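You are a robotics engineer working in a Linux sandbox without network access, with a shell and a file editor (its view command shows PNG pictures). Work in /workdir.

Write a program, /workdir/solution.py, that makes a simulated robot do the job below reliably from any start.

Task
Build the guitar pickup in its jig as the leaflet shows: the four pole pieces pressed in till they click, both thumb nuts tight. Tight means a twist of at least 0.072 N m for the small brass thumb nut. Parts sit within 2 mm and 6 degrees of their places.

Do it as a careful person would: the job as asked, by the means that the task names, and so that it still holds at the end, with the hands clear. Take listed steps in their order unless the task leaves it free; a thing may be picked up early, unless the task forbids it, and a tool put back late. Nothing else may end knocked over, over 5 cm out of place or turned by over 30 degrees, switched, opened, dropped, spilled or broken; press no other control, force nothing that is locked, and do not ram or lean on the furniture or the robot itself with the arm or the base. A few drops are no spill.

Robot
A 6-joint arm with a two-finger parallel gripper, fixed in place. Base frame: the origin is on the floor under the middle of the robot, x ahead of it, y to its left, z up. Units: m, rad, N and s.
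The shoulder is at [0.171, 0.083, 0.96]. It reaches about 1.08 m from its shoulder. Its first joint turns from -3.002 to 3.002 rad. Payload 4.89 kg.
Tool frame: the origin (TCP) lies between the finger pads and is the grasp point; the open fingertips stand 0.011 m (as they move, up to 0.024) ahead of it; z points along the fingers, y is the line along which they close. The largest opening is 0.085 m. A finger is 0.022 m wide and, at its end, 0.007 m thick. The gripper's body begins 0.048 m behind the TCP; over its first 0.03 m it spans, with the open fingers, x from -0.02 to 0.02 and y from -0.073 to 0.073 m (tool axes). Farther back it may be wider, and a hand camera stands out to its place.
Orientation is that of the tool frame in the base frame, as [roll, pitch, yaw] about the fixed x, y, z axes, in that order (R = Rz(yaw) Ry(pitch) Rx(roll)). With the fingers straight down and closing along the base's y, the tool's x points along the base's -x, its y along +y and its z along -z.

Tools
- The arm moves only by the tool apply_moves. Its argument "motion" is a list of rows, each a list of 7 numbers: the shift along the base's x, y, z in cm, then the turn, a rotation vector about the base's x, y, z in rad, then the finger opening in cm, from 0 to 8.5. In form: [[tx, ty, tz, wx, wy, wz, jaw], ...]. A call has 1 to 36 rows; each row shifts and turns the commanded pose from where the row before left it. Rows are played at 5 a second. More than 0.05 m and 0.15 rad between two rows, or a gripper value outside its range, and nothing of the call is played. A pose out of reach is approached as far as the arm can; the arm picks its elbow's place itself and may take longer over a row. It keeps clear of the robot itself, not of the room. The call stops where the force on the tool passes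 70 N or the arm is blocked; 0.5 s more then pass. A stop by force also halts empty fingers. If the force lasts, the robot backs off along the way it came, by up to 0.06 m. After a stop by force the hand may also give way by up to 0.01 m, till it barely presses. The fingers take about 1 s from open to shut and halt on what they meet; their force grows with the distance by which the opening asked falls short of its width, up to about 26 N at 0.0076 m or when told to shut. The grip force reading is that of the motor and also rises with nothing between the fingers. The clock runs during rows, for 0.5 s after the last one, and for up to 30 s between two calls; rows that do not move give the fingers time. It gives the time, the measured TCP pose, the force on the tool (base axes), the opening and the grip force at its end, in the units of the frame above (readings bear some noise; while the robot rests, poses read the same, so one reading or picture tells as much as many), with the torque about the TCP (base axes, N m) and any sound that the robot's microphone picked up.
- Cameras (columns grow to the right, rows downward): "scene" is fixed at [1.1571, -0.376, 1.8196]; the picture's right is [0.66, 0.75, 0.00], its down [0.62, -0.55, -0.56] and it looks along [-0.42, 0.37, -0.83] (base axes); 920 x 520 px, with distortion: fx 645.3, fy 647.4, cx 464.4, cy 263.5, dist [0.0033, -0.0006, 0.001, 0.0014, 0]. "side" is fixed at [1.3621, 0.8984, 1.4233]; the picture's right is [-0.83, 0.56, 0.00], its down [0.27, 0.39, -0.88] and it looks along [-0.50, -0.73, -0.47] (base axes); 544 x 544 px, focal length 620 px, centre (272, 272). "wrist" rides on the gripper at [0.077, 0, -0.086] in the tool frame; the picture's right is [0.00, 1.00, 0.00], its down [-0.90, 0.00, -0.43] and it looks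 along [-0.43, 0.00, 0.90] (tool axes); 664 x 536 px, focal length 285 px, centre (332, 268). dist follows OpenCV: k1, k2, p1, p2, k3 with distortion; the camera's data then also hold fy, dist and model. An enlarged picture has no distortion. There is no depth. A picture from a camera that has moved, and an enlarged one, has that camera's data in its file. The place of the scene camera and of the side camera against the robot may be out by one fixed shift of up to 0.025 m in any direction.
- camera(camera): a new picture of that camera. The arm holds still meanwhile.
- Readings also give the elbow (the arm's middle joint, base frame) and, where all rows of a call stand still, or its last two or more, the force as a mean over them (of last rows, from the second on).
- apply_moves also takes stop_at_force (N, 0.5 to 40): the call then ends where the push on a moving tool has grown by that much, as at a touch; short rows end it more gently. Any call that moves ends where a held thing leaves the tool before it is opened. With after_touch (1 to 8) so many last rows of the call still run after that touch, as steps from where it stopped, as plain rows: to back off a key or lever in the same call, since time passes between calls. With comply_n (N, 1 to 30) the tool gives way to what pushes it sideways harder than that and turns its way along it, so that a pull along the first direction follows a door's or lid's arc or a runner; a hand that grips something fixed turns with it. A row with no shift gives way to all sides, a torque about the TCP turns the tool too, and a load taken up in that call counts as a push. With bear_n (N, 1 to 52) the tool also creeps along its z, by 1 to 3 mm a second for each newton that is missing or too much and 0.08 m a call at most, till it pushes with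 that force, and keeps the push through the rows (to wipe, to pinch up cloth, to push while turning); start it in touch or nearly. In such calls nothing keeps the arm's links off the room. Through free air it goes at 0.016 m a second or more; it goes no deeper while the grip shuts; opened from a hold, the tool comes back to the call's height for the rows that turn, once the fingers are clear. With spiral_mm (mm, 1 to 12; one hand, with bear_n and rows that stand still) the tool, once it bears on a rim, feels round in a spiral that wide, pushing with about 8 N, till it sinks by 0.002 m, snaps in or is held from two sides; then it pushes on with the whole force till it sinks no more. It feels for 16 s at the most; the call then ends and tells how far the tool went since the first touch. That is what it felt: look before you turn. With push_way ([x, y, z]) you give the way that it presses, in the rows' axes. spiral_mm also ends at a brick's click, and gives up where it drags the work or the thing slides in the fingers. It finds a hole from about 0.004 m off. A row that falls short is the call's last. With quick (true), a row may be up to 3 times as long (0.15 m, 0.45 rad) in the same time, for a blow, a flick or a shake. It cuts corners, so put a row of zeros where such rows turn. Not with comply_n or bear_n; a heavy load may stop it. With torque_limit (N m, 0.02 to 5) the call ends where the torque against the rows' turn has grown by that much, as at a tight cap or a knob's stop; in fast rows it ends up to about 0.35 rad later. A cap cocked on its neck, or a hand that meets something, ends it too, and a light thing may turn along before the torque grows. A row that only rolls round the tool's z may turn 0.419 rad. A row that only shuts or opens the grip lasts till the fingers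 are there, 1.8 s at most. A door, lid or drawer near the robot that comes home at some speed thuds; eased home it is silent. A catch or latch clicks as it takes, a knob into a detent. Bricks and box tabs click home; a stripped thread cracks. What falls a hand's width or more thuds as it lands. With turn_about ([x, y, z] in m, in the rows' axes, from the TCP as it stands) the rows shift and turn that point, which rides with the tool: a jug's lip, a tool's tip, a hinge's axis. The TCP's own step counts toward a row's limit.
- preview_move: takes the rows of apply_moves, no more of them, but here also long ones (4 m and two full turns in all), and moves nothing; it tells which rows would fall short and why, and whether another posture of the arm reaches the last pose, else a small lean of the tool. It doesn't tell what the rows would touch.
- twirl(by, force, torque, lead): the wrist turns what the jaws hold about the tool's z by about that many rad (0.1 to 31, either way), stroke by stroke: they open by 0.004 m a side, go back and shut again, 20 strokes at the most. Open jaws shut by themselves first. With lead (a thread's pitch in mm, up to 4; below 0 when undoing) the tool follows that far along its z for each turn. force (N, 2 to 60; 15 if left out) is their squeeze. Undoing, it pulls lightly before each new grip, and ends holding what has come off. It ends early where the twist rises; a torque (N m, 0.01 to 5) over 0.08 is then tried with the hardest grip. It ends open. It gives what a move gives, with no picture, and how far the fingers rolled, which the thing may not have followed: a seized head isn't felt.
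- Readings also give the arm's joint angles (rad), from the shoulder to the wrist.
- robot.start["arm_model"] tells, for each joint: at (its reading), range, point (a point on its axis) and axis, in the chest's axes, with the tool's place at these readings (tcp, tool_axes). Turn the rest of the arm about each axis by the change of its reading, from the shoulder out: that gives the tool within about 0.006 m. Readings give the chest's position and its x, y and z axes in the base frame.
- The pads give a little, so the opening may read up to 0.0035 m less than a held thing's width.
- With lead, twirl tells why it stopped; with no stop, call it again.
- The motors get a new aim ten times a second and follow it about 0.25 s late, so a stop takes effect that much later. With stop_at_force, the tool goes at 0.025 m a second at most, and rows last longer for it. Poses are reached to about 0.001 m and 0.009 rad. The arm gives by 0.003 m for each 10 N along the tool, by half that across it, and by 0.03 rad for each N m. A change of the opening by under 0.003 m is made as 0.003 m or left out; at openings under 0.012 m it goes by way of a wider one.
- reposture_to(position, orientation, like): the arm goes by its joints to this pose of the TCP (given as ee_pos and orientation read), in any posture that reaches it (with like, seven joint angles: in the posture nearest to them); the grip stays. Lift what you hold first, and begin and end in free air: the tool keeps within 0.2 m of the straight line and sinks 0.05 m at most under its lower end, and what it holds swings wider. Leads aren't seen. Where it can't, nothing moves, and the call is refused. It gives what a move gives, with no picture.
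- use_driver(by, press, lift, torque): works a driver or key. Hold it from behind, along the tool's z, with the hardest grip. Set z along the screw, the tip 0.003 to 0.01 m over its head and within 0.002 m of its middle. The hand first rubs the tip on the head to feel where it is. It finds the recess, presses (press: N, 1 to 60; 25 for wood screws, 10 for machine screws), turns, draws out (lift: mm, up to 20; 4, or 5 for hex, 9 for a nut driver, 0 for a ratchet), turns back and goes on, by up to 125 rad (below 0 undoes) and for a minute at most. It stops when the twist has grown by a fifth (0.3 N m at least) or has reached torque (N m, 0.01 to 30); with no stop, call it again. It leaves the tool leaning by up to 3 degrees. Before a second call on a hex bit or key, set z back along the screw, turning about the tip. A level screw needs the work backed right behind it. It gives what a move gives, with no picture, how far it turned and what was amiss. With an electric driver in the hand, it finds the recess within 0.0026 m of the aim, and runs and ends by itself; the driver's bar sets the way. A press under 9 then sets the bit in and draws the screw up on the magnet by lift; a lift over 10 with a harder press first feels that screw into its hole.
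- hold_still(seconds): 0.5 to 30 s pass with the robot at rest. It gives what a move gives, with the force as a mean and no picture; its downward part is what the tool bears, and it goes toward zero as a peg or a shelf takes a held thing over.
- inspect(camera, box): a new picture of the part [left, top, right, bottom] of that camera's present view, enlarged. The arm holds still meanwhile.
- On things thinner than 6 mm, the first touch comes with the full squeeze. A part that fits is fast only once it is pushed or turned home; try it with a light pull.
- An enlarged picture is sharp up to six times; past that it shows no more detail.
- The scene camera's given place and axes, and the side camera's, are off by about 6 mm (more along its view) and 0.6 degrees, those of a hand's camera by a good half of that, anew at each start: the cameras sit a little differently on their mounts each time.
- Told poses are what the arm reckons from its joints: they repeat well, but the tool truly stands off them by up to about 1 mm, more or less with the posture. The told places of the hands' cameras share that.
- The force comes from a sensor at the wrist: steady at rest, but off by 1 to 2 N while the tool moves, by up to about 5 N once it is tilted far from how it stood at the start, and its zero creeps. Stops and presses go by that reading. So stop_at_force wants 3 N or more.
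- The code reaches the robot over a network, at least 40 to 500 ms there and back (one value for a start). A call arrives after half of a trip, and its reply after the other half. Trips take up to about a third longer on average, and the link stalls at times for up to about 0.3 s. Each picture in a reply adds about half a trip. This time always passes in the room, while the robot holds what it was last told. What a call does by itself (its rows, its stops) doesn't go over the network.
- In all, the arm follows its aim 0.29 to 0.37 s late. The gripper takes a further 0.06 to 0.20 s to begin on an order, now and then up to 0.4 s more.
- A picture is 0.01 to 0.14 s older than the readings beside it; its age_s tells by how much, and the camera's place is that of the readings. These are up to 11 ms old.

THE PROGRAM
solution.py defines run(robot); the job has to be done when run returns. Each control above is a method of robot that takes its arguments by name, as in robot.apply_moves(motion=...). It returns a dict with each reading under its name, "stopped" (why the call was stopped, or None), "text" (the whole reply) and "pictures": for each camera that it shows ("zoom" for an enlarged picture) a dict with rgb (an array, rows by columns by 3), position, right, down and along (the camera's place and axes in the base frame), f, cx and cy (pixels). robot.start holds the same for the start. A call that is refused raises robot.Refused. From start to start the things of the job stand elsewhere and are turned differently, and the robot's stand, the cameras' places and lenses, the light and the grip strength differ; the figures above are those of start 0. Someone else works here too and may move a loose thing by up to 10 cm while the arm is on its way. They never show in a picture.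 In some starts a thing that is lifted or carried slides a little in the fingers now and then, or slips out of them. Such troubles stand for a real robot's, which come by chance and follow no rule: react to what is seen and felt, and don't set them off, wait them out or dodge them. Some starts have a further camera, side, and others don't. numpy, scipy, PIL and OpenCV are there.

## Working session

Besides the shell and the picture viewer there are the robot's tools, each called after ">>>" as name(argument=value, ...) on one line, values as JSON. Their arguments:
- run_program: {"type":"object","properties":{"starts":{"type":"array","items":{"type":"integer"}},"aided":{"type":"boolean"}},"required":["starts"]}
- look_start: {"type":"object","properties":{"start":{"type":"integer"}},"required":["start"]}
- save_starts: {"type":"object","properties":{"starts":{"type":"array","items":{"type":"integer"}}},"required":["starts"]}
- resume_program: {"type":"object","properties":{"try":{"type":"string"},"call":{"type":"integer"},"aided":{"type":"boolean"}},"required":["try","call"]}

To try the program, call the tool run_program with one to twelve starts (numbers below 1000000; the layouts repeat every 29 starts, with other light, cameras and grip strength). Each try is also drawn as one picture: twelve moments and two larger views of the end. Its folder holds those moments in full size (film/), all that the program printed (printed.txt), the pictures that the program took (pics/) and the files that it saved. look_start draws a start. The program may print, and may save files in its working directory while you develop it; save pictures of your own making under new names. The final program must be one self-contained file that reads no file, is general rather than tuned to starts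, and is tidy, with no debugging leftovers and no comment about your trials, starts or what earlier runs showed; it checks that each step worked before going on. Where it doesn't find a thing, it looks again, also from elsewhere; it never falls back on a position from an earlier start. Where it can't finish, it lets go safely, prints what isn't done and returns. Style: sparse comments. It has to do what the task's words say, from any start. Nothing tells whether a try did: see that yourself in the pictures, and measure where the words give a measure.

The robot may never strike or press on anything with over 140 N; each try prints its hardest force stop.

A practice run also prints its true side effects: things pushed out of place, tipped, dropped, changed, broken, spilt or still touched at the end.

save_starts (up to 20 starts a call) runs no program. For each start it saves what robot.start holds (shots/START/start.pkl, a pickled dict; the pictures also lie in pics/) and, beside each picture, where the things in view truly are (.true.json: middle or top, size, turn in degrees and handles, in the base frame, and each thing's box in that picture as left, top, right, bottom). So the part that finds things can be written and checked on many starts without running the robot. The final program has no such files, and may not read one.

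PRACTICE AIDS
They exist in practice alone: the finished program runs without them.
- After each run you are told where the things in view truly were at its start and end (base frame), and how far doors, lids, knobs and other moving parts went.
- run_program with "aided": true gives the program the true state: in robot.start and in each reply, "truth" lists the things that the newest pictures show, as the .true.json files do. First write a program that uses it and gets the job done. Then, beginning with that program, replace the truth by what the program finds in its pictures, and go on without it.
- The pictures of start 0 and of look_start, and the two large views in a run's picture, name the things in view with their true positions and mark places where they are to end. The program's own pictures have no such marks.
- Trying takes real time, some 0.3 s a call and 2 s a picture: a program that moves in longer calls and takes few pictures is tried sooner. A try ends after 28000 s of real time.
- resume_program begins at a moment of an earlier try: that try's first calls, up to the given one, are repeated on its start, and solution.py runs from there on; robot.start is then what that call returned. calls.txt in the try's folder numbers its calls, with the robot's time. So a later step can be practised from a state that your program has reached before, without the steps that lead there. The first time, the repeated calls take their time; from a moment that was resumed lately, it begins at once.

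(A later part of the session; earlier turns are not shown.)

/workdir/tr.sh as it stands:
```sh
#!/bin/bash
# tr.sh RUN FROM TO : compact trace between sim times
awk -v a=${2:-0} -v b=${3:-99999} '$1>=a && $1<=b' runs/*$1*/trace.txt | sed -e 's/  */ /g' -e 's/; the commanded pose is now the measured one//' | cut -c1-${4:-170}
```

```bash
cd /workdir && ./tr.sh 024_start103 170 720 190 | grep -v "settle\|fit check_held"
```

```text
 173.0 v31 check_held [-0.68 0.04 41.1 ] [-0. -0. -3.14] gap 5.5 TRUE [ 0.8 -0.2 -0.1] t0:0
 179.1 v31 feel 1 short 3.27 at [910.3 41.4 912.1] F [ 0.5 -0.7 1.2] (4,)
 179.1 v31 > press_home (910.0 42.3 869.3 y1.57 t0.00)
 181.4 v31 !! ['heard: snap'] stopped in row 8: the force on the tool changed by as much as was asked; the commanded pose now lies on the row's line, as far along as the tool got gap 5.5 [91
 181.4 v31 feel 1 short 10.60 at [910.3 41.6 910.7] F [ 1.2 -0.1 1.3] (15, 1.5)
 181.4 v31 > let_go
 188.5 v33 fit follow_base base (910.0 64.6 868.3 y1.57 t0.00) d [-0.01 -0.18 -0. -0. 0. 0.13] s [0.74 0.69]
 188.5 v33 > install pole -7.50 False
 188.5 v33 > take pole(799.7 83.1 864.7 y1.57 t0.00) (910.0 57.1 869.3 y1.57 t0.00)
 192.5 v35 fit locate pole (799.9 83.1 864.7 y1.57 t0.00) d [ 0.11 0.01 -0.01 0.01 0.01 0. ] s [0.72 0.82]
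 192.5 v35 locate 1 pole(799.9 83.1 864.7 y1.57 t0.00) TRUE [ 0.1 -0.1 -0.7] t0:0
 192.5 v35 > pick pole(799.9 83.1 864.7 y1.57 t0.00) Grip(c0.0 [799.86 83.08 905.67] yaw0.26 lean0.00 shut6.0 wide13.0 spare7.8 bench0)
 197.1 v36 fit pick pole (799.7 82.9 864.7 y-2.88 t0.00) d [-0.12 -0.21 -0. 0. 0. -0. ] s [0.87]
 200.3 v36 feel 0 short -0.27 at [800.3 82.9 905.4] F [0.5 0.1 0.7] ()
 203.3 v36 #### Trying again: the part slipped out of the fingers
 203.3 v36 > recover
 203.8 v36 !! [] stopped in row 1: the held thing left the tool gap 0.0 [800.1 82.8 919.4]
 203.8 v36 #### Trying again: the part slipped out of the fingers
 203.8 v36 > recover
 205.6 v36 > install pole -7.50 True
 205.6 v36 > search_again pole (910.0 57.1 869.3 y1.57 t0.00)
 216.3 v40 seek pole 20s (802.6 80.3 873.1 y-2.39 t0.28) s0.48 c0.64 | (905.0 19.3 878.6 y-0.65 t0.00) s0.39 c0.76 | (890.5 81.3 873.2 y1.55 t1.18) s0.32 c0.53
 216.3 v40 near pole (917.6 61.3 876.2 y-1.25 t0.81) s0.31 c0.52
 242.2 v42 near pole (799.9 82.8 860.2 y-3.07 t0.00) s0.52 c0.18
 242.2 v42 seek pole 2s (799.7 82.8 865.0 y-3.00 t0.00) s0.81 c0.30 | (817.9 80.4 866.4 y-0.57 t0.74) s0.27 c0.67 | (783.1 71.8 863.2 y3.13 t1.57) s0.22 c0.56
 242.2 v42 locate 1 pole(799.7 82.8 865.0 y-3.00 t0.00) TRUE [ 0.3 0.2 -1. ] t0:0
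 249.8 v44 fit follow_base base (910.0 64.6 868.3 y1.57 t0.00) d [ 0.02 0.03 -0. -0. 0. -0.06] s [0.69 0.72]
 249.8 v44 > take pole(799.7 82.8 865.0 y-3.00 t0.00) (910.1 57.1 869.3 y1.57 t0.00)
 254.5 v46 near pole (799.8 83.1 863.8 y-2.76 t0.00) s0.79 c0.27
 254.5 v46 locate 1 pole(799.8 83.1 863.8 y-2.76 t0.00) TRUE [ 0.2 -0.1 0.2] t0:0
 254.5 v46 > pick pole(799.8 83.1 863.8 y-2.76 t0.00) Grip(c0.0 [799.79 83.08 904.73] yaw0.39 lean0.00 shut6.0 wide13.0 spare7.8 bench0)
 258.1 v47 fit pick pole (800.4 83.2 863.8 y-2.76 t0.00) d [ 0.6 0.12 0. -0.01 0. 0. ] s [0.85]
 261.3 v47 feel 0 short -0.23 at [800.5 83.1 904.5] F [ 0.4 -0.2 -0.1] ()
 264.3 v47 #### Trying again: the part slipped out of the fingers
 264.3 v47 > recover
 264.9 v47 !! [] stopped in row 1: the held thing left the tool gap 0.0 [800.7 83. 919.1]
 264.9 v47 #### Trying again: the part slipped out of the fingers
 264.9 v47 > recover
 266.7 v47 > install pole -7.50 True
 266.7 v47 > search_again pole (910.1 57.1 869.3 y1.57 t0.00)
 275.5 v51 seek pole 19s (802.4 84.9 874.6 y-0.94 t0.28) s0.57 c0.79 | (905.4 19.2 878.6 y-0.78 t0.00) s0.36 c0.74 | (881.6 -11.4 860.0 y-3.05 t1.35) s0.45 c0.51
 275.5 v51 near pole (916.0 54.8 873.8 y-1.85 t0.74) s0.28 c0.56
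 301.4 v53 near pole (799.7 83.0 860.2 y-1.81 t0.00) s0.54 c0.19
 301.4 v53 seek pole 2s (799.9 83.0 864.1 y0.42 t0.00) s0.81 c0.30 | (818.6 63.7 865.5 y-2.77 t0.99) s0.27 c0.62 | (780.2 114.6 863.2 y0.14 t1.57) s0.16 c0.50
 301.4 v53 locate 1 pole(799.9 83.0 864.1 y0.42 t0.00) TRUE [ 0.1 -0. -0.1] t0:0
 309.9 v55 fit follow_base base (910.0 64.4 868.3 y1.57 t0.00) d [-0.05 -0.19 -0. 0. -0. 0.02] s [0.69 0.69]
 309.9 v55 > take pole(799.9 83.0 864.1 y0.42 t0.00) (910.0 56.9 869.3 y1.57 t0.00)
 314.6 v57 near pole (799.2 82.9 864.5 y-2.15 t0.00) s0.78 c0.30
 314.6 v57 locate 1 pole(799.2 82.9 864.5 y-2.15 t0.00) TRUE [ 0.8 0.1 -0.5] t0:0
 314.6 v57 > pick pole(799.2 82.9 864.5 y-2.15 t0.00) Grip(c0.0 [799.24 82.86 905.52] yaw0.20 lean0.00 shut6.0 wide13.0 spare7.8 bench0)
 318.2 v58 fit pick pole (799.4 82.8 864.5 y0.20 t0.00) d [ 0.16 -0.05 -0. -0.01 -0. -0. ] s [0.81]
 321.3 v58 feel 0 short -0.42 at [800.1 83.1 905.1] F [-0.7 0.2 0.1] ()
 324.4 v59 check_held [ 0.44 0.14 40.35] [-0. 0. 0.] gap 6.1 TRUE [0.1 0.1 0.1] t0:0
 324.4 v59 > lower_onto (910.0 56.9 869.3 y1.57 t0.00)
 329.6 v60 check_held [ 0.45 0.22 40.36] [-0. 0. 0.] gap 6.1 TRUE [ 0.1 0.7 -0.5] t0:0
 338.3 v60 feel 1 short 3.21 at [910.6 57.4 911.3] F [ 0.5 -0.4 0.4] (4,)
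 338.3 v60 > press_home (910.0 56.9 869.3 y1.57 t0.00)
 340.5 v60 !! ['heard: snap'] stopped in row 7: the force on the tool changed by as much as was asked; the commanded pose now lies on the row's line, as far along as the tool got gap 6.1 [91
 340.5 v60 feel 1 short 10.60 at [910.5 57.6 909.9] F [ 0.2 -0.1 0. ] (15, 1.5)
 340.5 v60 > let_go
 348.2 v62 fit follow_base base (910.2 64.7 868.3 y1.57 t0.00) d [ 0.19 0.24 -0. 0. 0. -0.1 ] s [0.72 0.72]
 348.2 v62 > install pole 7.50 False
 348.2 v62 > take pole(799.7 119.1 864.7 y1.57 t0.00) (910.2 72.2 869.3 y1.57 t0.00)
 351.3 v64 fit locate pole (799.8 118.9 864.7 y1.57 t0.00) d [ 0.07 -0.21 -0. 0. 0. -0. ] s [0.78 0.81]
 351.3 v64 locate 1 pole(799.8 118.9 864.7 y1.57 t0.00) TRUE [ 0.2 0.1 -0.7] t0:0
 351.3 v64 > pick pole(799.8 118.9 864.7 y1.57 t0.00) Grip(c0.0 [799.82 118.86 905.68] yaw0.26 lean0.00 shut6.0 wide13.0 spare7.8 bench0)
 355.8 v65 fit pick pole (799.9 118.9 864.7 y-2.88 t0.00) d [ 0.1 0.08 -0. -0. 0. -0. ] s [0.86]
 359.0 v65 feel 0 short 0.42 at [799.8 119.1 906.1] F [0.4 0.2 0.2] ()
 362.0 v66 check_held [ 0.08 0.04 41.39] [-0.01 -0. -3.14] gap 5.5 TRUE [-0. -0.1 -0.6] t1:0
 362.0 v66 > lower_onto (910.2 72.2 869.3 y1.57 t0.00)
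 367.2 v67 check_held [ 0.02 0.1 41.4 ] [-0.01 -0. -3.14] gap 5.5 TRUE [-0. 0.4 -0.3] t1:0
 377.2 v67 feel 1 short 4.24 at [910.2 72.1 913.4] F [0. 0. 0.6] (4,)
 378.5 v68 check_held [ 0.82 0.11 41.4 ] [-0.01 -0. -3.14] gap 5.5 TRUE [ 0.4 1.5 -1.6] t0:0
 384.2 v68 feel 1 short 4.40 at [910.4 72.7 913.6] F [ 0.3 -0.1 0.2] (4,)
 385.5 v69 check_held [ 0.85 0.14 41.4 ] [-0.01 -0. -3.14] gap 5.5 TRUE [ 0.2 0.9 -1.9] t0:0
 391.4 v69 feel 1 short 4.36 at [910.4 73.1 913.5] F [ 0.1 -0.2 0.7] (4,)
 392.6 v70 check_held [ 0.97 0.2 41.4 ] [-0.01 -0. -3.14] gap 5.5 TRUE [ 0.2 0.6 -1.4] t0:0
 406.8 v70 feel 1 short 4.35 at [910.8 72.1 913.5] F [ 0.1 -0.5 1. ] (4,)
 408.0 v71 check_held [ 0.94 0.23 41.4 ] [-0.01 -0. -3.14] gap 5.5 TRUE [ 0.8 0.6 -1.6] t0:0
 412.4 v71 feel 1 short 4.32 at [909.8 73.1 913.5] F [ 0.5 -0.3 0.6] (4,)
 413.6 v72 check_held [ 1.07 0.25 41.4 ] [-0.01 -0. -3.14] gap 5.5 TRUE [ 0.9 0.7 -1.5] t0:0
 418.1 v72 feel 1 short 4.41 at [911. 72.8 913.6] F [ 0.1 -0.6 0.7] (4,)
 419.3 v73 check_held [ 1.19 0.25 41.4 ] [-0.01 -0. -3.14] gap 5.5 TRUE [ 0.5 1.1 -1.2] t0:0
 423.4 v73 feel 1 short 7.20 at [910.6 74.4 916.3] F [ 0.5 -0.1 0.5] (4,)
 424.6 v74 check_held [ 1.23 0.26 41.4 ] [-0.01 -0. -3.14] gap 5.5 TRUE [ 0.2 1.5 -1.6] t1:0
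 428.9 v74 feel 1 short 4.47 at [910.3 72.1 913.6] F [0.5 0.1 0.2] (4,)
 430.1 v75 check_held [ 1.23 0.26 41.4 ] [-0.01 -0. -3.14] gap 5.5 TRUE [ 0.2 0.8 -1.8] t0:0
 434.5 v75 feel 1 short 4.21 at [909.4 72.8 913.4] F [0.3 0.3 1. ] (4,)
 435.7 v76 check_held [ 1.11 0.26 41.4 ] [-0.01 -0. -3.14] gap 5.5 TRUE [ 0.3 1. -1.4] t1:0
 438.4 v76 feel 1 short 6.91 at [911.8 72.7 916.1] F [ 0.2 -0.3 0.5] (4,)
 439.4 v76 #### Trying again: the pole piece did not go in
 439.4 v76 > recover
 441.0 v77 check_held [ 1.22 0.26 41.4 ] [-0.01 -0. -3.14] gap 5.5 TRUE [ 0.7 0.9 -1.7] t0:0
 441.0 v77 > set_down
 452.4 v77 feel 1 short 7.68 at [ 934.4 -154.6 903.3] F [ 0.3 -0.4 0.6] ()
 452.4 v77 > let_go
 455.4 v77 > install pole 7.50 True
 462.2 v79 fit follow_base base (909.5 64.8 868.3 y1.57 t0.00) d [-0.7 0.14 -0. -0. -0. -0.05] s [0.71 0.67]
 462.2 v79 > take pole(799.7 11.1 864.7 y1.57 t0.00) (909.5 72.3 869.3 y1.57 t0.00)
 465.5 v81 fit locate pole (799.9 10.7 864.7 y1.57 t0.00) d [ 0.17 -0.39 0. -0. -0. -0. ] s [0.74 0.82]
 465.5 v81 locate 1 pole(799.9 10.7 864.7 y1.57 t0.00) TRUE [ 0.1 0.3 -0.7] t0:0
 465.5 v81 > pick pole(799.9 10.7 864.7 y1.57 t0.00) Grip(c0.0 [799.93 10.68 905.68] yaw0.26 lean0.00 shut6.0 wide13.0 spare7.8 bench0)
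 470.1 v82 fit pick pole (799.4 11.0 864.7 y-2.88 t0.00) d [-0.47 0.29 -0. -0. -0. 0. ] s [0.78]
 473.2 v82 feel 0 short -0.18 at [799.7 11. 905.5] F [ 0.1 -0.1 -0.2] ()
 476.2 v83 check_held [ 0.06 -0.04 40.79] [ 0. -0. 3.14] gap 5.5 TRUE [ 0.6 0.1 -0.4] t1:0
 476.2 v83 > lower_onto (909.5 72.3 869.3 y1.57 t0.00)
 482.1 v84 check_held [-0.31 0.02 40.79] [0. 0. 3.14] gap 5.5 TRUE [ 0.5 -0.1 -0.2] t0:0
 489.4 v84 feel 1 short 3.35 at [909.7 72.1 911.9] F [0.3 0. 0.6] (4,)
 489.4 v84 > press_home (909.5 72.3 869.3 y1.57 t0.00)
 491.7 v84 !! ['heard: snap'] stopped in row 8: the force on the tool changed by as much as was asked; the commanded pose now lies on the row's line, as far along as the tool got gap 5.5 [90
 491.7 v84 feel 1 short 10.70 at [909.9 72.3 910.6] F [ 0.7 -0.1 1.7] (15, 1.5)
 491.7 v84 > let_go
 498.8 v86 fit follow_base base (909.5 65.1 868.3 y1.57 t0.00) d [-0.03 0.26 -0. 0. 0. -0.04] s [0.73 0.75]
 498.8 v86 > install pole 22.50 False
 498.8 v86 > take pole(933.5 -154.1 860.2 y3.14 t0.00) (909.5 87.6 869.3 y1.57 t0.00)
 503.7 v88 near pole (934.3 -154.5 860.2 y-1.02 t0.00) s0.83 c0.51
 503.7 v88 locate 1 pole(934.3 -154.5 860.2 y-1.02 t0.00) TRUE [-0.3 -0.5 -0.2] t0:0
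 503.7 v88 > pick pole(934.3 -154.5 860.2 y-1.02 t0.00) Grip(c0.0 [ 934.35 -154.54 901.18] yaw0.29 lean0.00 shut6.0 wide13.0 spare7.8 bench0)
 507.4 v89 fit pick pole (934.3 -154.6 860.2 y0.29 t0.00) d [-0.09 -0.01 -0. -0. 0. -0. ] s [0.81]
 510.6 v89 feel 0 short -0.48 at [ 934.2 -155.3 900.7] F [-0.2 -0.5 0.4] ()
 513.7 v90 check_held [-0.4 0.1 40.5] [-0. 0. 0.] gap 6.1 TRUE [ 0.3 0.2 -0.1] t0:0
 513.7 v90 > lower_onto (909.5 87.6 869.3 y1.57 t0.00)
 521.7 v91 check_held [-0.25 0.14 40.5 ] [-0. 0. 0.] gap 6.1 TRUE [-0.1 -0.1 -0.1] t0:0
 529.2 v91 feel 1 short 3.05 at [909.8 87.3 911.3] F [ 0.5 -0.1 1. ] (4,)
 529.2 v91 > press_home (909.5 87.6 869.3 y1.57 t0.00)
 531.4 v91 !! ['heard: snap'] stopped in row 8: the force on the tool changed by as much as was asked; the commanded pose now lies on the row's line, as far along as the tool got gap 6.1 [90
 531.4 v91 feel 1 short 10.70 at [909.9 87.3 910. ] F [ 0.6 -0.1 1.2] (15, 1.5)
 531.4 v91 > let_go
 538.8 v93 fit follow_base base (909.5 65.4 868.3 y1.57 t0.00) d [ 0.06 0.3 -0. 0. 0. -0.11] s [0.72 0.76]
 538.8 v93 > install coil 0 False
 538.8 v93 > take coil(855.4 248.3 860.2 y1.53 t0.00) (909.5 65.4 873.3 y1.57 t0.00)
 542.4 v95 near coil (855.7 248.0 860.2 y1.53 t0.00) s0.86 c0.90
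 542.4 v95 locate 1 coil(855.7 248.0 860.2 y1.53 t0.00) TRUE [ 0.3 -0. -0.7] t0:0
 542.4 v95 > pick coil(855.7 248.0 860.2 y1.53 t0.00) Grip(c1.1 [855.1 233.04 887.17] yaw1.53 lean0.00 shut21.7 wide28.7 spare6.0 bench0)
 547.1 v96 fit pick coil (855.7 248.1 860.2 y1.53 t0.00) d [-0.01 0.03 0.01 -0.03 0.01 -0.31] s [0.87]
 549.9 v96 feel 0 short -0.48 at [855.2 233.3 886.7] F [0.9 0.3 0.1] ()
 552.9 v97 check_held [-14.42 0.14 26.56] [0.01 0.01 0. ] gap 22.4 TRUE [0.4 0.2 0. ] t0:0
 552.9 v97 > lower_onto (909.5 65.4 873.3 y1.57 t0.00)
 558.7 v98 check_held [-14.63 0.19 26.84] [0.01 0. 0. ] gap 22.4 TRUE [ 0. 0.2 -0.1] t1:0
 567.4 v98 feel 1 short 1.20 at [909.4 50.6 899.7] F [ 0.5 -0.3 0.6] (5,)
 567.4 v98 > let_go
 570.9 v98 > confirm coil(909.6 65.3 872.9 y1.57 t0.00) (909.5 65.4 873.3 y1.57 t0.00) 0
 576.4 v100 fit confirm coil (909.0 65.0 873.4 y1.57 t0.02) d [-0.47 -0.37 0.1 0.42 1.64 -0.09] s [0.86 0.74]
 576.4 v100 fit confirm coil (909.0 65.0 873.4 y1.57 t0.02) d [-0.58 -0.27 0.46 0.4 1.77 -0.23] s [0.86 0.74]
 576.4 v100 fit confirm coil (909.0 65.0 873.4 y1.57 t0.02) d [-0.47 -0.37 0.1 0.4 1.77 -0.23] s [0.86 0.74]
 576.4 v100 fit follow_base base (909.4 65.3 868.3 y1.57 t0.00) d [-0.11 -0.09 -0. 0. 0. -0.04] s [0.71 0.77]
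 576.4 v100 > install fibre 0 False
 576.4 v100 > take fibre(944.0 -49.1 860.2 y0.00 t0.00) (909.4 65.3 884.3 y1.57 t0.00)
 581.6 v102 near fibre (943.6 -49.5 860.2 y-0.01 t0.00) s0.90 c0.99
 581.6 v102 locate 1 fibre(943.6 -49.5 860.2 y-0.01 t0.00) TRUE [ 0.4 -0.5 -0.7] t0:0
 581.6 v102 > pick fibre(943.6 -49.5 860.2 y-0.01 t0.00) Grip(c0.3 [943.58 -49.48 884.36] yaw-0.01 lean0.00 shut22.0 wide29.0 spare1.6 bench1)
 586.4 v103 fit pick fibre (943.5 -49.4 860.2 y-0.01 t0.00) d [-0.09 0.03 -0.02 -0.01 0.22 0.03] s [0.9]
 589.8 v103 feel 1 short 0.96 at [943.6 -48.9 883.8] F [ 0.4 -0.2 0.8] ()
 593.9 v104 check_held [-0.25 0.03 24.97] [-0. -0.01 -0. ] gap 22.0 TRUE [ 0.3 0.1 -0.1] t0:0
 593.9 v104 > lower_onto (909.4 65.3 884.3 y1.57 t0.00)
 599.9 v105 check_held [-0.02 0.07 24.63] [ 0. -0. -0.] gap 22.0 TRUE [ 0.3 0.4 -0. ] t0:0
 607.5 v105 feel 1 short 1.39 at [909.5 65. 908.8] F [ 0.5 -0.5 0.9] (5,)
 607.5 v105 > let_go
 611.0 v105 > confirm fibre(909.4 65.0 884.2 y1.57 t0.00) (909.4 65.3 884.3 y1.57 t0.00) 0
 615.2 v107 fit confirm fibre (909.3 64.8 884.4 y1.57 t0.00) d [-0.13 -0.45 0.15 -0.04 0.39 -0.22] s [0.74 0.78]
 615.2 v107 fit confirm fibre (909.3 64.8 884.4 y1.57 t0.00) d [-0.17 -0.18 0.24 -0.19 0.37 -0.05] s [0.74 0.78]
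 615.2 v107 fit confirm fibre (909.3 64.8 884.4 y1.57 t0.00) d [-0.13 -0.45 0.15 -0.19 0.37 -0.06] s [0.74 0.78]
 615.2 v107 fit follow_base base (909.5 65.4 868.3 y1.57 t0.00) d [ 0.13 0.14 -0. 0. 0. 0.01] s [0.76 0.78]
 615.2 v107 > install cover 0 False
 615.2 v107 > take cover(951.7 219.8 860.2 y0.71 t0.00) (909.5 65.4 873.3 y1.57 t0.00)
 619.2 v109 near cover (951.7 219.7 860.2 y0.71 t0.00) s0.88 c0.81
 619.2 v109 locate 1 cover(951.7 219.7 860.2 y0.71 t0.00) TRUE [0.3 0.3 0. ] t0:0
 619.2 v109 > pick cover(951.7 219.7 860.2 y0.71 t0.00) Grip(c0.4 [950.61 219.4 891.57] yaw0.71 lean0.07 shut30.0 wide37.0 spare11.3 bench0)
 624.1 v110 fit pick cover (951.7 219.5 860.2 y0.71 t0.00) d [-0.05 -0.21 -0.03 0.06 -0.04 -0.09] s [0.84]
 627.5 v110 feel 0 short -0.54 at [950. 219.5 891. ] F [ 0.2 -0.3 -0.1] ()
 630.7 v111 check_held [-0.01 0.44 31.24] [0.03 0.06 0. ] gap 29.6 TRUE [ 0.1 0.2 -0.4] t0:0
 630.7 v111 > lower_onto (909.5 65.4 873.3 y1.57 t0.00)
 633.8 v111 !! [] stopped in row 4: the held thing left the tool gap 0.0 [936.2 164.6 938.1]
 633.8 v111 #### Trying again: the part slipped out of the fingers
 633.8 v111 > recover
 635.7 v111 > install cover 0 True
 635.7 v111 > search_again cover (909.5 65.4 873.3 y1.57 t0.00)
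 644.4 v115 seek cover 26s (947.9 209.4 860.2 y0.71 t0.00) s0.82 c0.88 | (970.5 229.0 881.7 y-2.43 t3.14) s0.37 c0.85 | (925.3 189.8 881.7 y0.72 t3.14) s0.33 c0.69
 644.4 v115 near cover (909.6 64.4 860.2 y1.57 t0.00) s-0.40 c0.00
 676.9 v117 near cover (948.0 209.2 860.2 y0.71 t0.00) s0.87 c0.86
 676.9 v117 seek cover 12s (948.0 209.2 860.2 y0.71 t0.00) s0.87 c0.86 | (936.6 199.4 881.7 y-2.43 t3.14) s0.46 c0.78 | (911.1 199.8 890.2 y0.67 t1.50) s0.38 c0.71
 676.9 v117 locate 1 cover(948.0 209.2 860.2 y0.71 t0.00) TRUE [ 0. -0.2 0.1] t0:0
 694.5 v119 fit follow_base base (909.5 65.3 868.3 y1.57 t0.00) d [-0.04 -0.09 -0. 0. 0. 0.03] s [0.73 0.78]
 694.5 v119 > take cover(948.0 209.2 860.2 y0.71 t0.00) (909.5 65.3 873.3 y1.57 t0.00)
 698.7 v121 near cover (947.9 209.3 860.2 y0.71 t0.00) s0.87 c0.86
 698.7 v121 locate 1 cover(947.9 209.3 860.2 y0.71 t0.00) TRUE [ 0.1 -0.3 0.1] t0:0
 698.7 v121 > pick cover(947.9 209.3 860.2 y0.71 t0.00) Grip(c0.3 [947.14 209.07 891.87] yaw0.71 lean0.05 shut29.9 wide36.9 spare11.3 bench0)
 703.7 v122 fit pick cover (948.1 209.4 860.2 y0.71 t0.00) d [ 0.17 0.15 0.01 0.12 -0.15 0.01] s [0.86]
 707.0 v122 feel 0 short 0.02 at [947.2 209.4 891.9] F [ 0. -0.1 -0.1] ()
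 710.1 v123 check_held [ 0.56 0.24 32.14] [ 0.01 0.04 -0. ] gap 29.6 TRUE [-0.1 -0.2 0.4] t0:0
 710.1 v123 > lower_onto (909.5 65.3 873.3 y1.57 t0.00)
 714.3 v124 check_held [ 0.59 0.3 32.16] [ 0.01 0.04 -0. ] gap 29.6 TRUE [ 0.3 0.4 -0.1] t0:0
```

```bash
cd /workdir && ls && wc -l src/*.py && cat src/k_job.py
```

```text
__pycache__
build.py
cal0.py
cal1.py
cal2.py
cal3.py
dev.py
exp.py
hooks.py
lib.py
meas.py
meas2.py
meas3.py
pics
runs
shots
show.py
solution.py
src
start0
tab.py
tmp
tr.sh
v1
v2
v3
x_small.py
x_topple.py
  188 src/a_geom.py
  186 src/b_model.py
  166 src/c_view.py
  142 src/d_arm.py
   52 src/e_calib.py
  197 src/f_find.py
  153 src/g_scene.py
  146 src/h_grasp.py
  222 src/i_look.py
  125 src/j_hand.py
  220 src/k_job.py
 1797 total


# ---------------------------------------------------------------- the job

STEPS = ([('base', 0)] + [('pole', x) for x in POLE_X] + [(kind, 0) for kind in ('coil', 'fibre', 'cover', 'ring')]
         + [('nut', x) for x in STUD_X])
NUDGES = ((0, 0), (0, 0), (.6, 0), (-.6, 0), (0, .6), (0, -.6), (1.2, 0), (-1.2, 0), (0, 1.2), (0, -1.2))
TIGHT, PITCH = .12, .7


def sits(part, seat, sideways=2., height=1.5):
    """Whether a part lies in its place, or no more than that height over it."""
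    miss = part.middle - carry(seat, part.shape.middle)
    askew = 0 if part.kind in ROUND else wrap(yaw_of(part.pose) - yaw_of(seat), math.pi)
    return (norm(miss[:2]) < sideways and -2 < miss[2] < height and abs(askew) < .1
            and tilt_of(part.pose) < (.2 if part.kind in ROUND else .06))


class Job(Handler):
    def __init__(self, robot):
        super().__init__(robot)
        self.stack = []

    def seat_of(self, kind, x):
        foot = self.stack[0].pose if self.stack else self.jig.pose @ pose((0, 0, JIG_FLOOR))
        return foot @ pose((x, 0, SEATS[kind].height))

    def stack_views(self, x=0., width=170):
        return self.close_views(carry(self.jig.pose, (x, 0, 20)), width, yaw_of(self.jig.pose), 46)

    def follow_base(self, views):
        """The base plate has some play in the jig; it is measured by itself or by what hides it."""
        top = ([part for part in self.stack if part.kind in ('base', 'cover', 'ring')] or [self.jig])[-1]
        match = fit(top.shape, top.pose, views, FINE, LEVEL / 4, self.scene.solids(top))
        if match.score > .25:
            top.pose = match.pose
        if self.stack:
            self.stack[0].pose = pose((*top.pose[:2, 3], self.stack[0].pose[2, 3]), (0, 0, yaw_of(top.pose)))

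    def stud_seat(self, x):
        seat = self.seat_of('nut', x)
        match = fit(SHAPES['stud'], seat, self.stack_views(x, 70), FINE[1:], UPRIGHT / 3)
        return match.pose if match.score > .3 and norm(match.pose[:3, 3] - seat[:3, 3]) < 1.5 else seat

    def next_part(self, kind, seat):
        """The loose part of a kind that lies nearest to the seat."""
        scene = self.scene
        if self.lost_at is not None and scene.missing(kind):
            self.search_again(kind, seat)
        while not any(thing.loose for thing in scene.all(kind)):
            self.search_again(kind, seat)
        self.searches = 0
        return min((thing for thing in scene.all(kind) if thing.loose), key=lambda part: norm(part.middle - seat[:3, 3]))

    def clear_seat(self, part, seat):
        """Puts aside the loose things that lie where the part or the fingers have to go."""
        for thing in [thing for thing in self.scene.things if thing.loose and thing is not part]:
            if (abs(carry(inv(seat), thing.cloud)[:, :2]) < part.shape.hi[:2] + (3, 14)).all(1).any():
                self.take(thing)
                self.set_down()

    def placing(self, seat):
        part = self.part
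        return self.can_place(part.kind, self.hold, self.held, seat, self.scene.obstacles(seat[:3, 3], part))

    def fetch(self, part, seat):
        """Takes a part so that it can go into its place, laying it down and turning it over as often as that takes."""
        for _ in range(5):
            self.take(part, seat)
            if self.placing(seat) is not None:
                return
            self.set_down()
        raise Trouble(f'no grip serves to fit the {NAMES[part.kind]}')

    def lower_onto(self, seat):
        """Lowers the held part into its place, feeling about where it stands on the rim."""
        arm, part = self.arm, self.part
        guide = SEATS[part.kind]
        self.travel(shifted(self.placing(seat), UP * (guide.rim + 8)))
        for nudge in NUDGES:
            self.check_held()
            goal = self.placing(seat)
            if goal is None:
                raise Trouble(f'the {NAMES[part.kind]} sits badly in the fingers')
            goal = shifted(goal, seat[:3, :2] @ nudge)
            hover = shifted(goal, UP * (guide.rim + 2.5))
            arm.settle(hover, carry(self.held, [(x, 0, 0) for x in (part.shape.lo[0], part.shape.hi[0])]), .3)
            arm.feel(shifted(arm.aim, -UP * (guide.rim + 4)), 4 if part.kind in ROUND else 5)
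            if arm.tool[2, 3] - goal[2, 3] < guide.slack:
                return
            arm.go(shifted(arm.aim, UP * (hover[2, 3] + 3 - arm.aim[2, 3])), step=6)
        raise Trouble(f'the {NAMES[part.kind]} did not go in')

    def press_home(self, seat):
        """Presses a pole piece till it clicks: in the grip, then with the shut fingertips."""
        arm = self.arm
        for force in (15, 20):
            if not arm.heard('snap'):
                arm.feel(shifted(arm.aim, -12 * UP), force, 1.5)
        self.let_go()
        if not arm.heard('snap'):
            top = hand_pose(carry(seat, (0, 0, SHAPES['pole'].hi[2] + tip_reach(0))), wrap(yaw_of(seat), math.pi))
            self.travel(arm.within_reach(shifted(top, 10 * UP)), 0)
            arm.set_jaw(0)
            arm.feel(shifted(top, -25 * UP), 40, 1.5)
            arm.go(shifted(top, 12 * UP), step=6)
        if not arm.heard('snap'):
            raise Trouble('the pole piece did not click')

    def screw_down(self, part, seat):
        """Turns a nut until it is tight, centring the hand on the stud now and then."""
        arm, hold = self.arm, HOLDS['nut'][0]
        lowest_grip = hand_pose(carry(seat @ hold.frame, (0, 0, tip_reach(hold.width) - hold.depth)), 1.2)
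        height = part.pose[2, 3] - seat[2, 3]
        self.travel(shifted(lowest_grip, 20 * UP), hold.width + 10)
        arm.set_jaw(hold.width + 10)
        for _ in range(8):
            arm.settle(shifted(lowest_grip, UP * np.clip(height - 1.5, 0, 3)), [(0, 0, 20)], .4)
            stop = arm.twirl(12, TIGHT, PITCH)
            height -= 12 * PITCH / 2 / math.pi
            if 'torque asked' in stop or 'on nothing' in stop:
                break
        arm.go(shifted(arm.aim, 20 * UP), step=6)
        if 'torque asked' not in stop:
            self.forget(part)
            raise Trouble('the thumb nut did not come tight')

    def confirm(self, part, seat, x):
        """Looks whether a part sits in its place; returns the views."""
        views = self.stack_views(x, 100 if part.kind == 'nut' else 170)
        starts = (seat, part.pose, shifted(part.pose, seat[:3, 3] - part.pose[:3, 3]))
        match = best(fit(part.shape, T, views, COARSE + FINE, FREE / 4, self.scene.solids(part)) for T in starts)
        part.pose = tidied(part.kind, match.pose)
        if match.score < .3 or not sits(part, seat):
            self.forget(part)
            raise Trouble(f'the {NAMES[part.kind]} is not in its place')
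        return views

    def install(self, kind, x, again):
        seat, views = self.seat_of(kind, x), None
        part = self.next_part(kind, seat)
        if kind == 'pole':
            there = self.arm.heard('snap')
        else:
            there = again and sits(part, seat, height=SEATS[kind].slack if kind == 'nut' else 1.5)
        if not there:
            self.clear_seat(part, seat)
            if kind == 'base' or again:
                self.follow_base(self.stack_views(0, 200))
            seat = self.stud_seat(x) if kind == 'nut' else self.seat_of(kind, x)
            self.fetch(part, seat)
            self.lower_onto(seat)
            if kind == 'pole':
                self.press_home(seat)
            else:
                self.let_go()
        if kind == 'nut':
            self.screw_down(part, seat)
        if kind == 'nut' or kind != 'pole' and not there:
            views = self.confirm(part, seat, x)
        miss = part.middle - carry(seat, part.shape.middle)
        part.pose, part.loose = shifted(seat, (*miss[:2] * (kind != 'pole'), 0)), False
        self.stack.append(part)
        if kind != 'nut':
            self.follow_base(views or self.stack_views())

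    def recover(self):
        """Gets the hand empty and clear."""
        arm = self.arm
        if self.part:
            self.part.pose = arm.tool @ self.held
        if self.holds_part():
            arm.go(arm.within_reach(shifted(arm.aim, 14 * UP)), step=4)
            self.check_held()
            return self.set_down()
        if self.part:
            self.forget(self.part)
            self.part = None
        arm.go(arm.within_reach(arm.aim @ pose((0, 0, -25))), step=6)

    def persist(self, kind, x):
        """Does a step, beginning it anew after each trouble."""
        done, self.arm.sounds, self.phantoms = len(self.stack), [], []
        for attempt in range(10):
            try:
                if attempt:
                    self.recover()
                if attempt in (3, 6):
                    self.take_stock(self.tiles())
                if len(self.stack) == done:
                    self.install(kind, x, attempt > 0)
                return
            except Trouble as trouble:
                print('Trying again:', trouble)
        raise GiveUp(f'the {NAMES[kind]} could not be fitted')

    def withdraw(self):
        try:
            if self.part:
                self.recover()
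        except (Trouble, GiveUp):
            self.part = None
            self.arm.set_jaw(self.arm.gap + 8)
        if self.jig:
            self.travel(hand_pose((*self.jig.pose[:2, 3] - (130, 60), self.scene.bench + 200)), Arm.OPEN)


def run(robot):
    job = Job(robot)
    try:
        job.survey()
        for kind, x in STEPS:
            job.persist(kind, x)
        print('The pickup is built.')
    except (Trouble, GiveUp, robot.Refused) as reason:
        print(f'Stopped: {reason}. Not fitted:', ', '.join(NAMES[kind] for kind, _ in STEPS[len(job.stack):]))
    try:
        job.withdraw()
    except (Trouble, robot.Refused) as reason:
        print('The arm could not withdraw:', reason)
```

```bash
cd /workdir && cat src/j_hand.py src/d_arm.py
```

```text
# ---------------------------------------------------------------- taking and putting down

class Handler(Looker):
    def pick(self, part, grip):
        arm, scene = self.arm, self.scene
        rise_over = scene.roof(scene.bench)
        starts = [shifted(grip.tool, -back * grip.way) for back in (38, 50, 65, 80)]
        start = next((T for T in starts if rise_over(hand_points(T, grip.wide, grip.wide)) < -2), starts[-1])
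        self.travel(arm.within_reach(start), grip.wide)
        if abs(arm.gap - grip.wide) > 1:
            arm.set_jaw(grip.wide)
        arm.go(shifted(grip.tool, -grip.stretch * grip.way), step=10)
        view = arm.look(part.middle, 2.2 * part.shape.radius + 30)
        spinning = part.kind in ROUND and nearest_lie(part.kind, part.pose) != QUARTER
        match = fit(part.shape, grip.pose, [view], FINE, UPRIGHT if spinning else STEADY, scene.solids(part))
        if match.score < .25 or norm(match.pose[:3, 3] - grip.pose[:3, 3]) > 2.5:
            raise Trouble(f'the {NAMES[part.kind]} has moved')
        target, part.pose = match.pose @ inv(grip.pose) @ grip.tool, match.pose
        if arm.feel(shifted(target, 1.5 * grip.on_bench * grip.way)):
            if (target[:3, 3] - arm.tool[:3, 3]) @ grip.way > grip.spare:
                pads = itertools.product((-8, 0, 8), (-grip.wide / 2 - 3, grip.wide / 2 + 3), [tip_reach(grip.wide)])
                scene.bumps = np.vstack([scene.bumps, carry(arm.tool, list(pads))])
                raise Trouble(f'a finger met something beside the {NAMES[part.kind]}')
            arm.go(shifted(arm.aim, -.5 * grip.way))
        arm.set_jaw(0)
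        if not max(grip.hold.width - 4, 1.2) < arm.gap < grip.shut + 4:
            arm.set_jaw(grip.wide)
            self.phantoms.append(part.middle)
            part.racked, part.fallen = False, True
            raise Trouble(f'the fingers missed the {NAMES[part.kind]}')
        self.part, self.hold, self.held = part, grip.hold, in_fingers(inv(arm.tool) @ part.pose, grip.hold)
        part.racked = False
        scene.bumps = scene.bumps[np.linalg.norm(scene.bumps - part.middle, axis=1) > part.shape.radius + 15]
        arm.go(arm.within_reach(shifted(arm.aim, 14 * UP)), step=4)
        self.check_held()

    def holds_part(self):
        return self.part is not None and self.arm.gap > max(self.hold.width - 4, 1.2)

    def check_held(self):
        """Measures how the part sits in the fingers."""
        arm, part = self.arm, self.part
        if not self.holds_part():
            raise Trouble('the part slipped out of the fingers')
        view = arm.look(carry(arm.tool @ self.held, part.shape.middle), 2.4 * part.shape.radius + 25)
        leeway = np.array((3, .3, .1, .002, .002, .002) if part.kind in ROUND else (3, .5, 1.5, .05, .2, .05))
        match = fit(part.shape, view.tool @ self.held, [view], FINE + (.4, .4), leeway, axes=view.tool[:3, :3])
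        if match.score < .55 and part.kind not in ROUND:
            starts = [turned(shifted(held, (x, 0, 0)), (0, pitch, 0)) for held in (self.held, in_fingers(self.held, self.hold, 1))
                      for x, pitch in itertools.product((0, 4, -4, 8, -8), (0, .15, -.15, .3, -.3))]
            match = best([match] + [fit(part.shape, view.tool @ T, [view], COARSE + FINE, leeway * (2, 2, 2, 4, 2, 2),
                                        axes=view.tool[:3, :3]) for T in starts])
        self.held, part.pose = inv(view.tool) @ match.pose, match.pose

    def let_go(self):
        arm, part = self.arm, self.part
        part.pose, self.part = arm.tool @ self.held, None
        arm.set_jaw(arm.gap + 6)
        arm.go(arm.within_reach(arm.aim @ pose((0, 0, -22))), step=6)

    def ways_to_lie(self):
        """How the held part can be let go on the bench, the right way up first: its pose then, and once it has settled."""
        kind, gap = self.part.kind, self.arm.gap
        for lie in LIES[kind]:
            alike = {lie, -lie} | ({math.pi - lie, lie - math.pi} if kind in REVERSIBLE else set())
            options = []
            for roll, more in itertools.product(alike, set(np.linspace(-1, 1, 23) * TIPS[kind])):
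                T = resting(kind, roll + more)
                tool = T @ inv(self.held)
                sunk = max(.5 - hand_points(tool, gap, gap + 6)[:, 2].min(), 0)
                if tool[2, 2] < -math.cos(1.1) and sunk < (3.5 if kind in ROUND else 14):
                    options.append((carry(T, self.part.shape.body)[:, 2].mean() + sunk, shifted(T, sunk * UP), resting(kind, roll)))
            if options:
                yield min(options, key=lambda option: option[0])[1:]

    def where_to_lay(self):
        """The hand's pose over a free piece of the bench, and the held part's pose once it lies there."""
        arm, scene, part = self.arm, self.scene, self.part
        rise_over = scene.roof(scene.bench, part)
        half_width = part.shape.hi[1]
        room = 36 if part.kind in ROUND else half_width + 16
        for released, settled in self.ways_to_lie():
            spots = scene.free_spots(part.shape.hi[0] - half_width, room, part.middle, part)
            for spot, turn in itertools.product(itertools.islice(spots, 1500), (0, math.pi)):
                spot = spot @ pose(turn=(0, 0, turn))
                tool, laid = spot @ released @ inv(self.held), Thing(part.kind, tidied(part.kind, spot @ settled))
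                if (norm(spot[:2, 3] - part.middle[:2]) > 20 and abs(yaw_and_lean(tool)[0]) < 2.3
                        and all(arm.can_take(T, scene.bench) for T in (tool, shifted(tool, 40 * UP), hand_pose(spot[:3, 3] + 70 * UP)))
                        and rise_over(hand_points(tool, arm.gap, arm.gap + 6)) < .5 and not self.brushes(tool, 30)
                        and (part.kind not in ROUND or tilt_of(laid.pose) < .1 or any(self.tipping_grips(laid, rise_over)))):
                    return tool, laid.pose
        raise GiveUp(f'there is no room to put the {NAMES[part.kind]} down')

    def set_down(self):
        """Lays the held part on the bench, as nearly the right way up as the hand can turn it."""
        arm, scene, part = self.arm, self.scene, self.part
        for within in (2.5, 4, 15):
            tool, settled = self.where_to_lay()
            self.travel(shifted(tool, 20 * UP))
            arm.go(shifted(tool, 10 * UP), step=5)
            arm.feel(shifted(tool, -6 * UP), step=1.5)
            part.pose = arm.tool @ self.held
            if arm.tool[2, 3] - tool[2, 3] < within:
                self.let_go()
                part.pose, part.fallen = settled, True
                return
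            scene.bumps = np.vstack([scene.bumps, part.cloud[::10]])
        raise Trouble(f'the {NAMES[part.kind]} did not come down on the bench')

    def take(self, part, seat=None, depth=0):
        """Picks a part up, after putting aside what lies on it or leaves the fingers no room."""
        scene = self.scene
        if not self.locate(part):
            raise Trouble(f'the {NAMES[part.kind]} is no longer where it was')
        grip, in_way = self.grip_or_hindrance(part, seat)
        if in_way and depth < 3:
            self.take(in_way, None, depth + 1)
            self.set_down()
            return self.take(part, seat, depth + 1)
        if grip is None:
            scene.bumps = scene.bumps[:0]
            raise Trouble(f'there is no room to grip the {NAMES[part.kind]}')
        self.pick(part, grip)


# ---------------------------------------------------------------- the arm

class Trouble(Exception):
    """A step did not work out, and may be tried again."""


class GiveUp(Exception):
    """The job can't be finished."""


class Arm:
    """Keeps track of the pose that the robot was told, since its moves are relative to that."""
    OPEN = 85.

    def __init__(self, robot):
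        self.robot, self.mount, self.jaw, self.sounds = robot, MOUNT, self.OPEN, []
        self.shoulder = 1000 * np.add(robot.start['chest position'], robot.start['arm_model']['point'][0])
        self.read(robot.start)
        self.resync()

    def wrist(self, T):
        """The first joint's angle, and the places of the wrist's joints from the hand back."""
        last = T[:3, 3] - 242 * T[:3, 2]
        x, y, _ = last - self.shoulder
        azimuth = math.atan2(y, x) - math.asin(min(127 / math.hypot(x, y), 1))
        across = np.array([-math.sin(azimuth), math.cos(azimuth), 0])
        middle = last - 100 * unit(np.cross(T[:3, 2], across))
        return azimuth, np.array([last, middle, middle - 127 * across])

    def spare_reach(self, T):
        return 817 - norm(self.wrist(T)[1][-1] - self.shoulder)

    def can_take(self, T, bench):
        """Whether the joints allow the pose, with the wrist well above the bench."""
        (azimuth, joints), (yaw, lean) = self.wrist(T), yaw_and_lean(T)
        return (abs(yaw) < 3 and abs(azimuth - yaw) < 2.9 - .4 * norm(lean) and norm(lean) < 1.12
                and joints[:, 2].min() > bench + 95 and norm(joints[-1] - self.shoulder) < 814)

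    def within_reach(self, T, spare=5., about=None):
        """The pose, leant outward as far as it takes to reach it."""
        axis = unit(np.cross(T[:3, 3] - self.shoulder, UP))
        for lean in np.arange(0, .7, .01):
            leant = turned(T, lean * axis, about)
            if self.spare_reach(leant) > spare:
                break
        return leant

    def read(self, reply):
        self.reply = reply
        self.tool = pose(np.array(reply['ee_pos']) * 1000, Rotation.from_euler('xyz', reply['orientation']).as_rotvec())
        self.gap = reply['finger_gap'] * 1000
        self.force = np.array(reply['force'], float)
        self.sounds += [line for line in reply.get('text', '').splitlines() if line.startswith('heard')]

    def resync(self):
        joints = self.reply['joint angles']
        self.aim, self.yaw, self.landings = self.tool, joints[0] - joints[-1], 0

    def rows(self, target, step=45.):
        (yaw0, lean0), (yaw1, lean1) = yaw_and_lean(self.aim), yaw_and_lean(target)
        yaw0, self.yaw = self.yaw + wrap(yaw0 - self.yaw), yaw1
        start, way = self.aim[:3, 3], target[:3, 3] - self.aim[:3, 3]
        count = max(1, math.ceil(norm(way) / step), math.ceil((abs(yaw1 - yaw0) + norm(lean1 - lean0)) / .14))
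        rows = []
        for share in np.arange(1, count + 1) / count:
            T = hand_pose(start + way * share, yaw0 + (yaw1 - yaw0) * share, lean0 + (lean1 - lean0) * share)
            change, self.aim = difference(T, self.aim), T
            rows.append([*(change[:3] / 10), *change[3:], self.jaw / 10])
        return rows

    def still(self, count=1):
        return [[0., 0., 0., 0., 0., 0., self.jaw / 10]] * count

    def play(self, rows, **options):
        """Plays the rows; tells whether they ran to their end."""
        for k in range(0, len(rows), 36):
            self.read(self.robot.apply_moves(motion=[[float(v) for v in row] for row in rows[k:k + 36]], **options))
            if self.reply['stopped'] or 'out of reach' in self.reply['text']:
                self.resync()
                if 'left the tool' in (self.reply['stopped'] or ''):
                    raise Trouble('the part slipped out of the fingers')
                return False
        return True

    def go(self, *targets, jaw=None, step=45.):
        """Moves through free air."""
        self.jaw = self.jaw if jaw is None else float(jaw)
        if not self.play([row for target in targets for row in self.rows(target, step)]):
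            raise Trouble('the arm did not get through')
        self.landings += 1
        slip = difference(self.tool, self.aim) / min(self.landings + .5, 6)
        self.aim = turned(shifted(self.aim, slip[:3]), slip[3:])

    def settle(self, target, points, within):
        """The arm lands a little off; it lands anew until the points, given in the tool frame, stand right sideways."""
        self.go(target, step=6)
        for k in range(9):
            miss = carry(target, points) - carry(self.tool, points)
            if np.linalg.norm(miss[:, :2], axis=1).max() < within * (1 + k / 10):
                break
            aside = turned(shifted(target, (3 * math.cos(2.4 * k), 3 * math.sin(2.4 * k), 2)), (0, 0, .02 * (-1) ** k))
            self.go(aside, aside, target)

    def feel(self, target, force=4., step=2.):
        """Moves slowly; tells whether the hand met something on the way."""
        way, before = unit(target[:3, 3] - self.aim[:3, 3]), self.force
        if not self.play(self.rows(target, step), stop_at_force=force):
            return True
        pressing = (before - self.force) @ way > 1.8
        if pressing and force < 6:
            self.play(self.rows(shifted(self.aim, way * (difference(self.tool, self.aim)[:3] @ way))))
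        return pressing

    def set_jaw(self, jaw):
        self.jaw = float(min(jaw, self.OPEN))
        self.play(self.still())

    def heard(self, sound):
        return any(sound in line for line in self.sounds)

    def twirl(self, by, torque, lead):
        """Turns what stands between the jaws; tells why it stopped."""
        self.read(self.robot.twirl(by=by, force=15, torque=torque, lead=lead))
        self.resync()
        self.jaw = self.gap
        return self.reply['stopped'] or ''

    def look(self, point, width):
        """An enlarged picture that is about so wide at the point."""
        q = carry(inv(self.tool @ self.mount), point)
        lens = self.robot.start['pictures']['wrist']
        size = np.array(lens['rgb'].shape[1::-1])
        half = size / 2 * np.clip(width * lens['f'] / q[2] / size[0], 1 / 6, 1)
        middle = np.clip(lens['f'] * q[:2] / q[2] + (lens['cx'], lens['cy']), half, size - half)
        box = [round(float(v)) for v in np.r_[middle - half, middle + half]]
        picture = self.robot.inspect(camera='wrist', box=box)['pictures']['zoom']
        axes = Rotation.from_matrix(np.array([picture[k] for k in ('right', 'down', 'along')]).T)
        told = pose(np.array(picture['position']) * 1000, axes.as_rotvec()) @ inv(MOUNT)
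        apart = difference(self.tool, told)
        return View(picture, turned(shifted(told, apart[:3] / 2), apart[3:] * .3), self.gap, self.mount)
```

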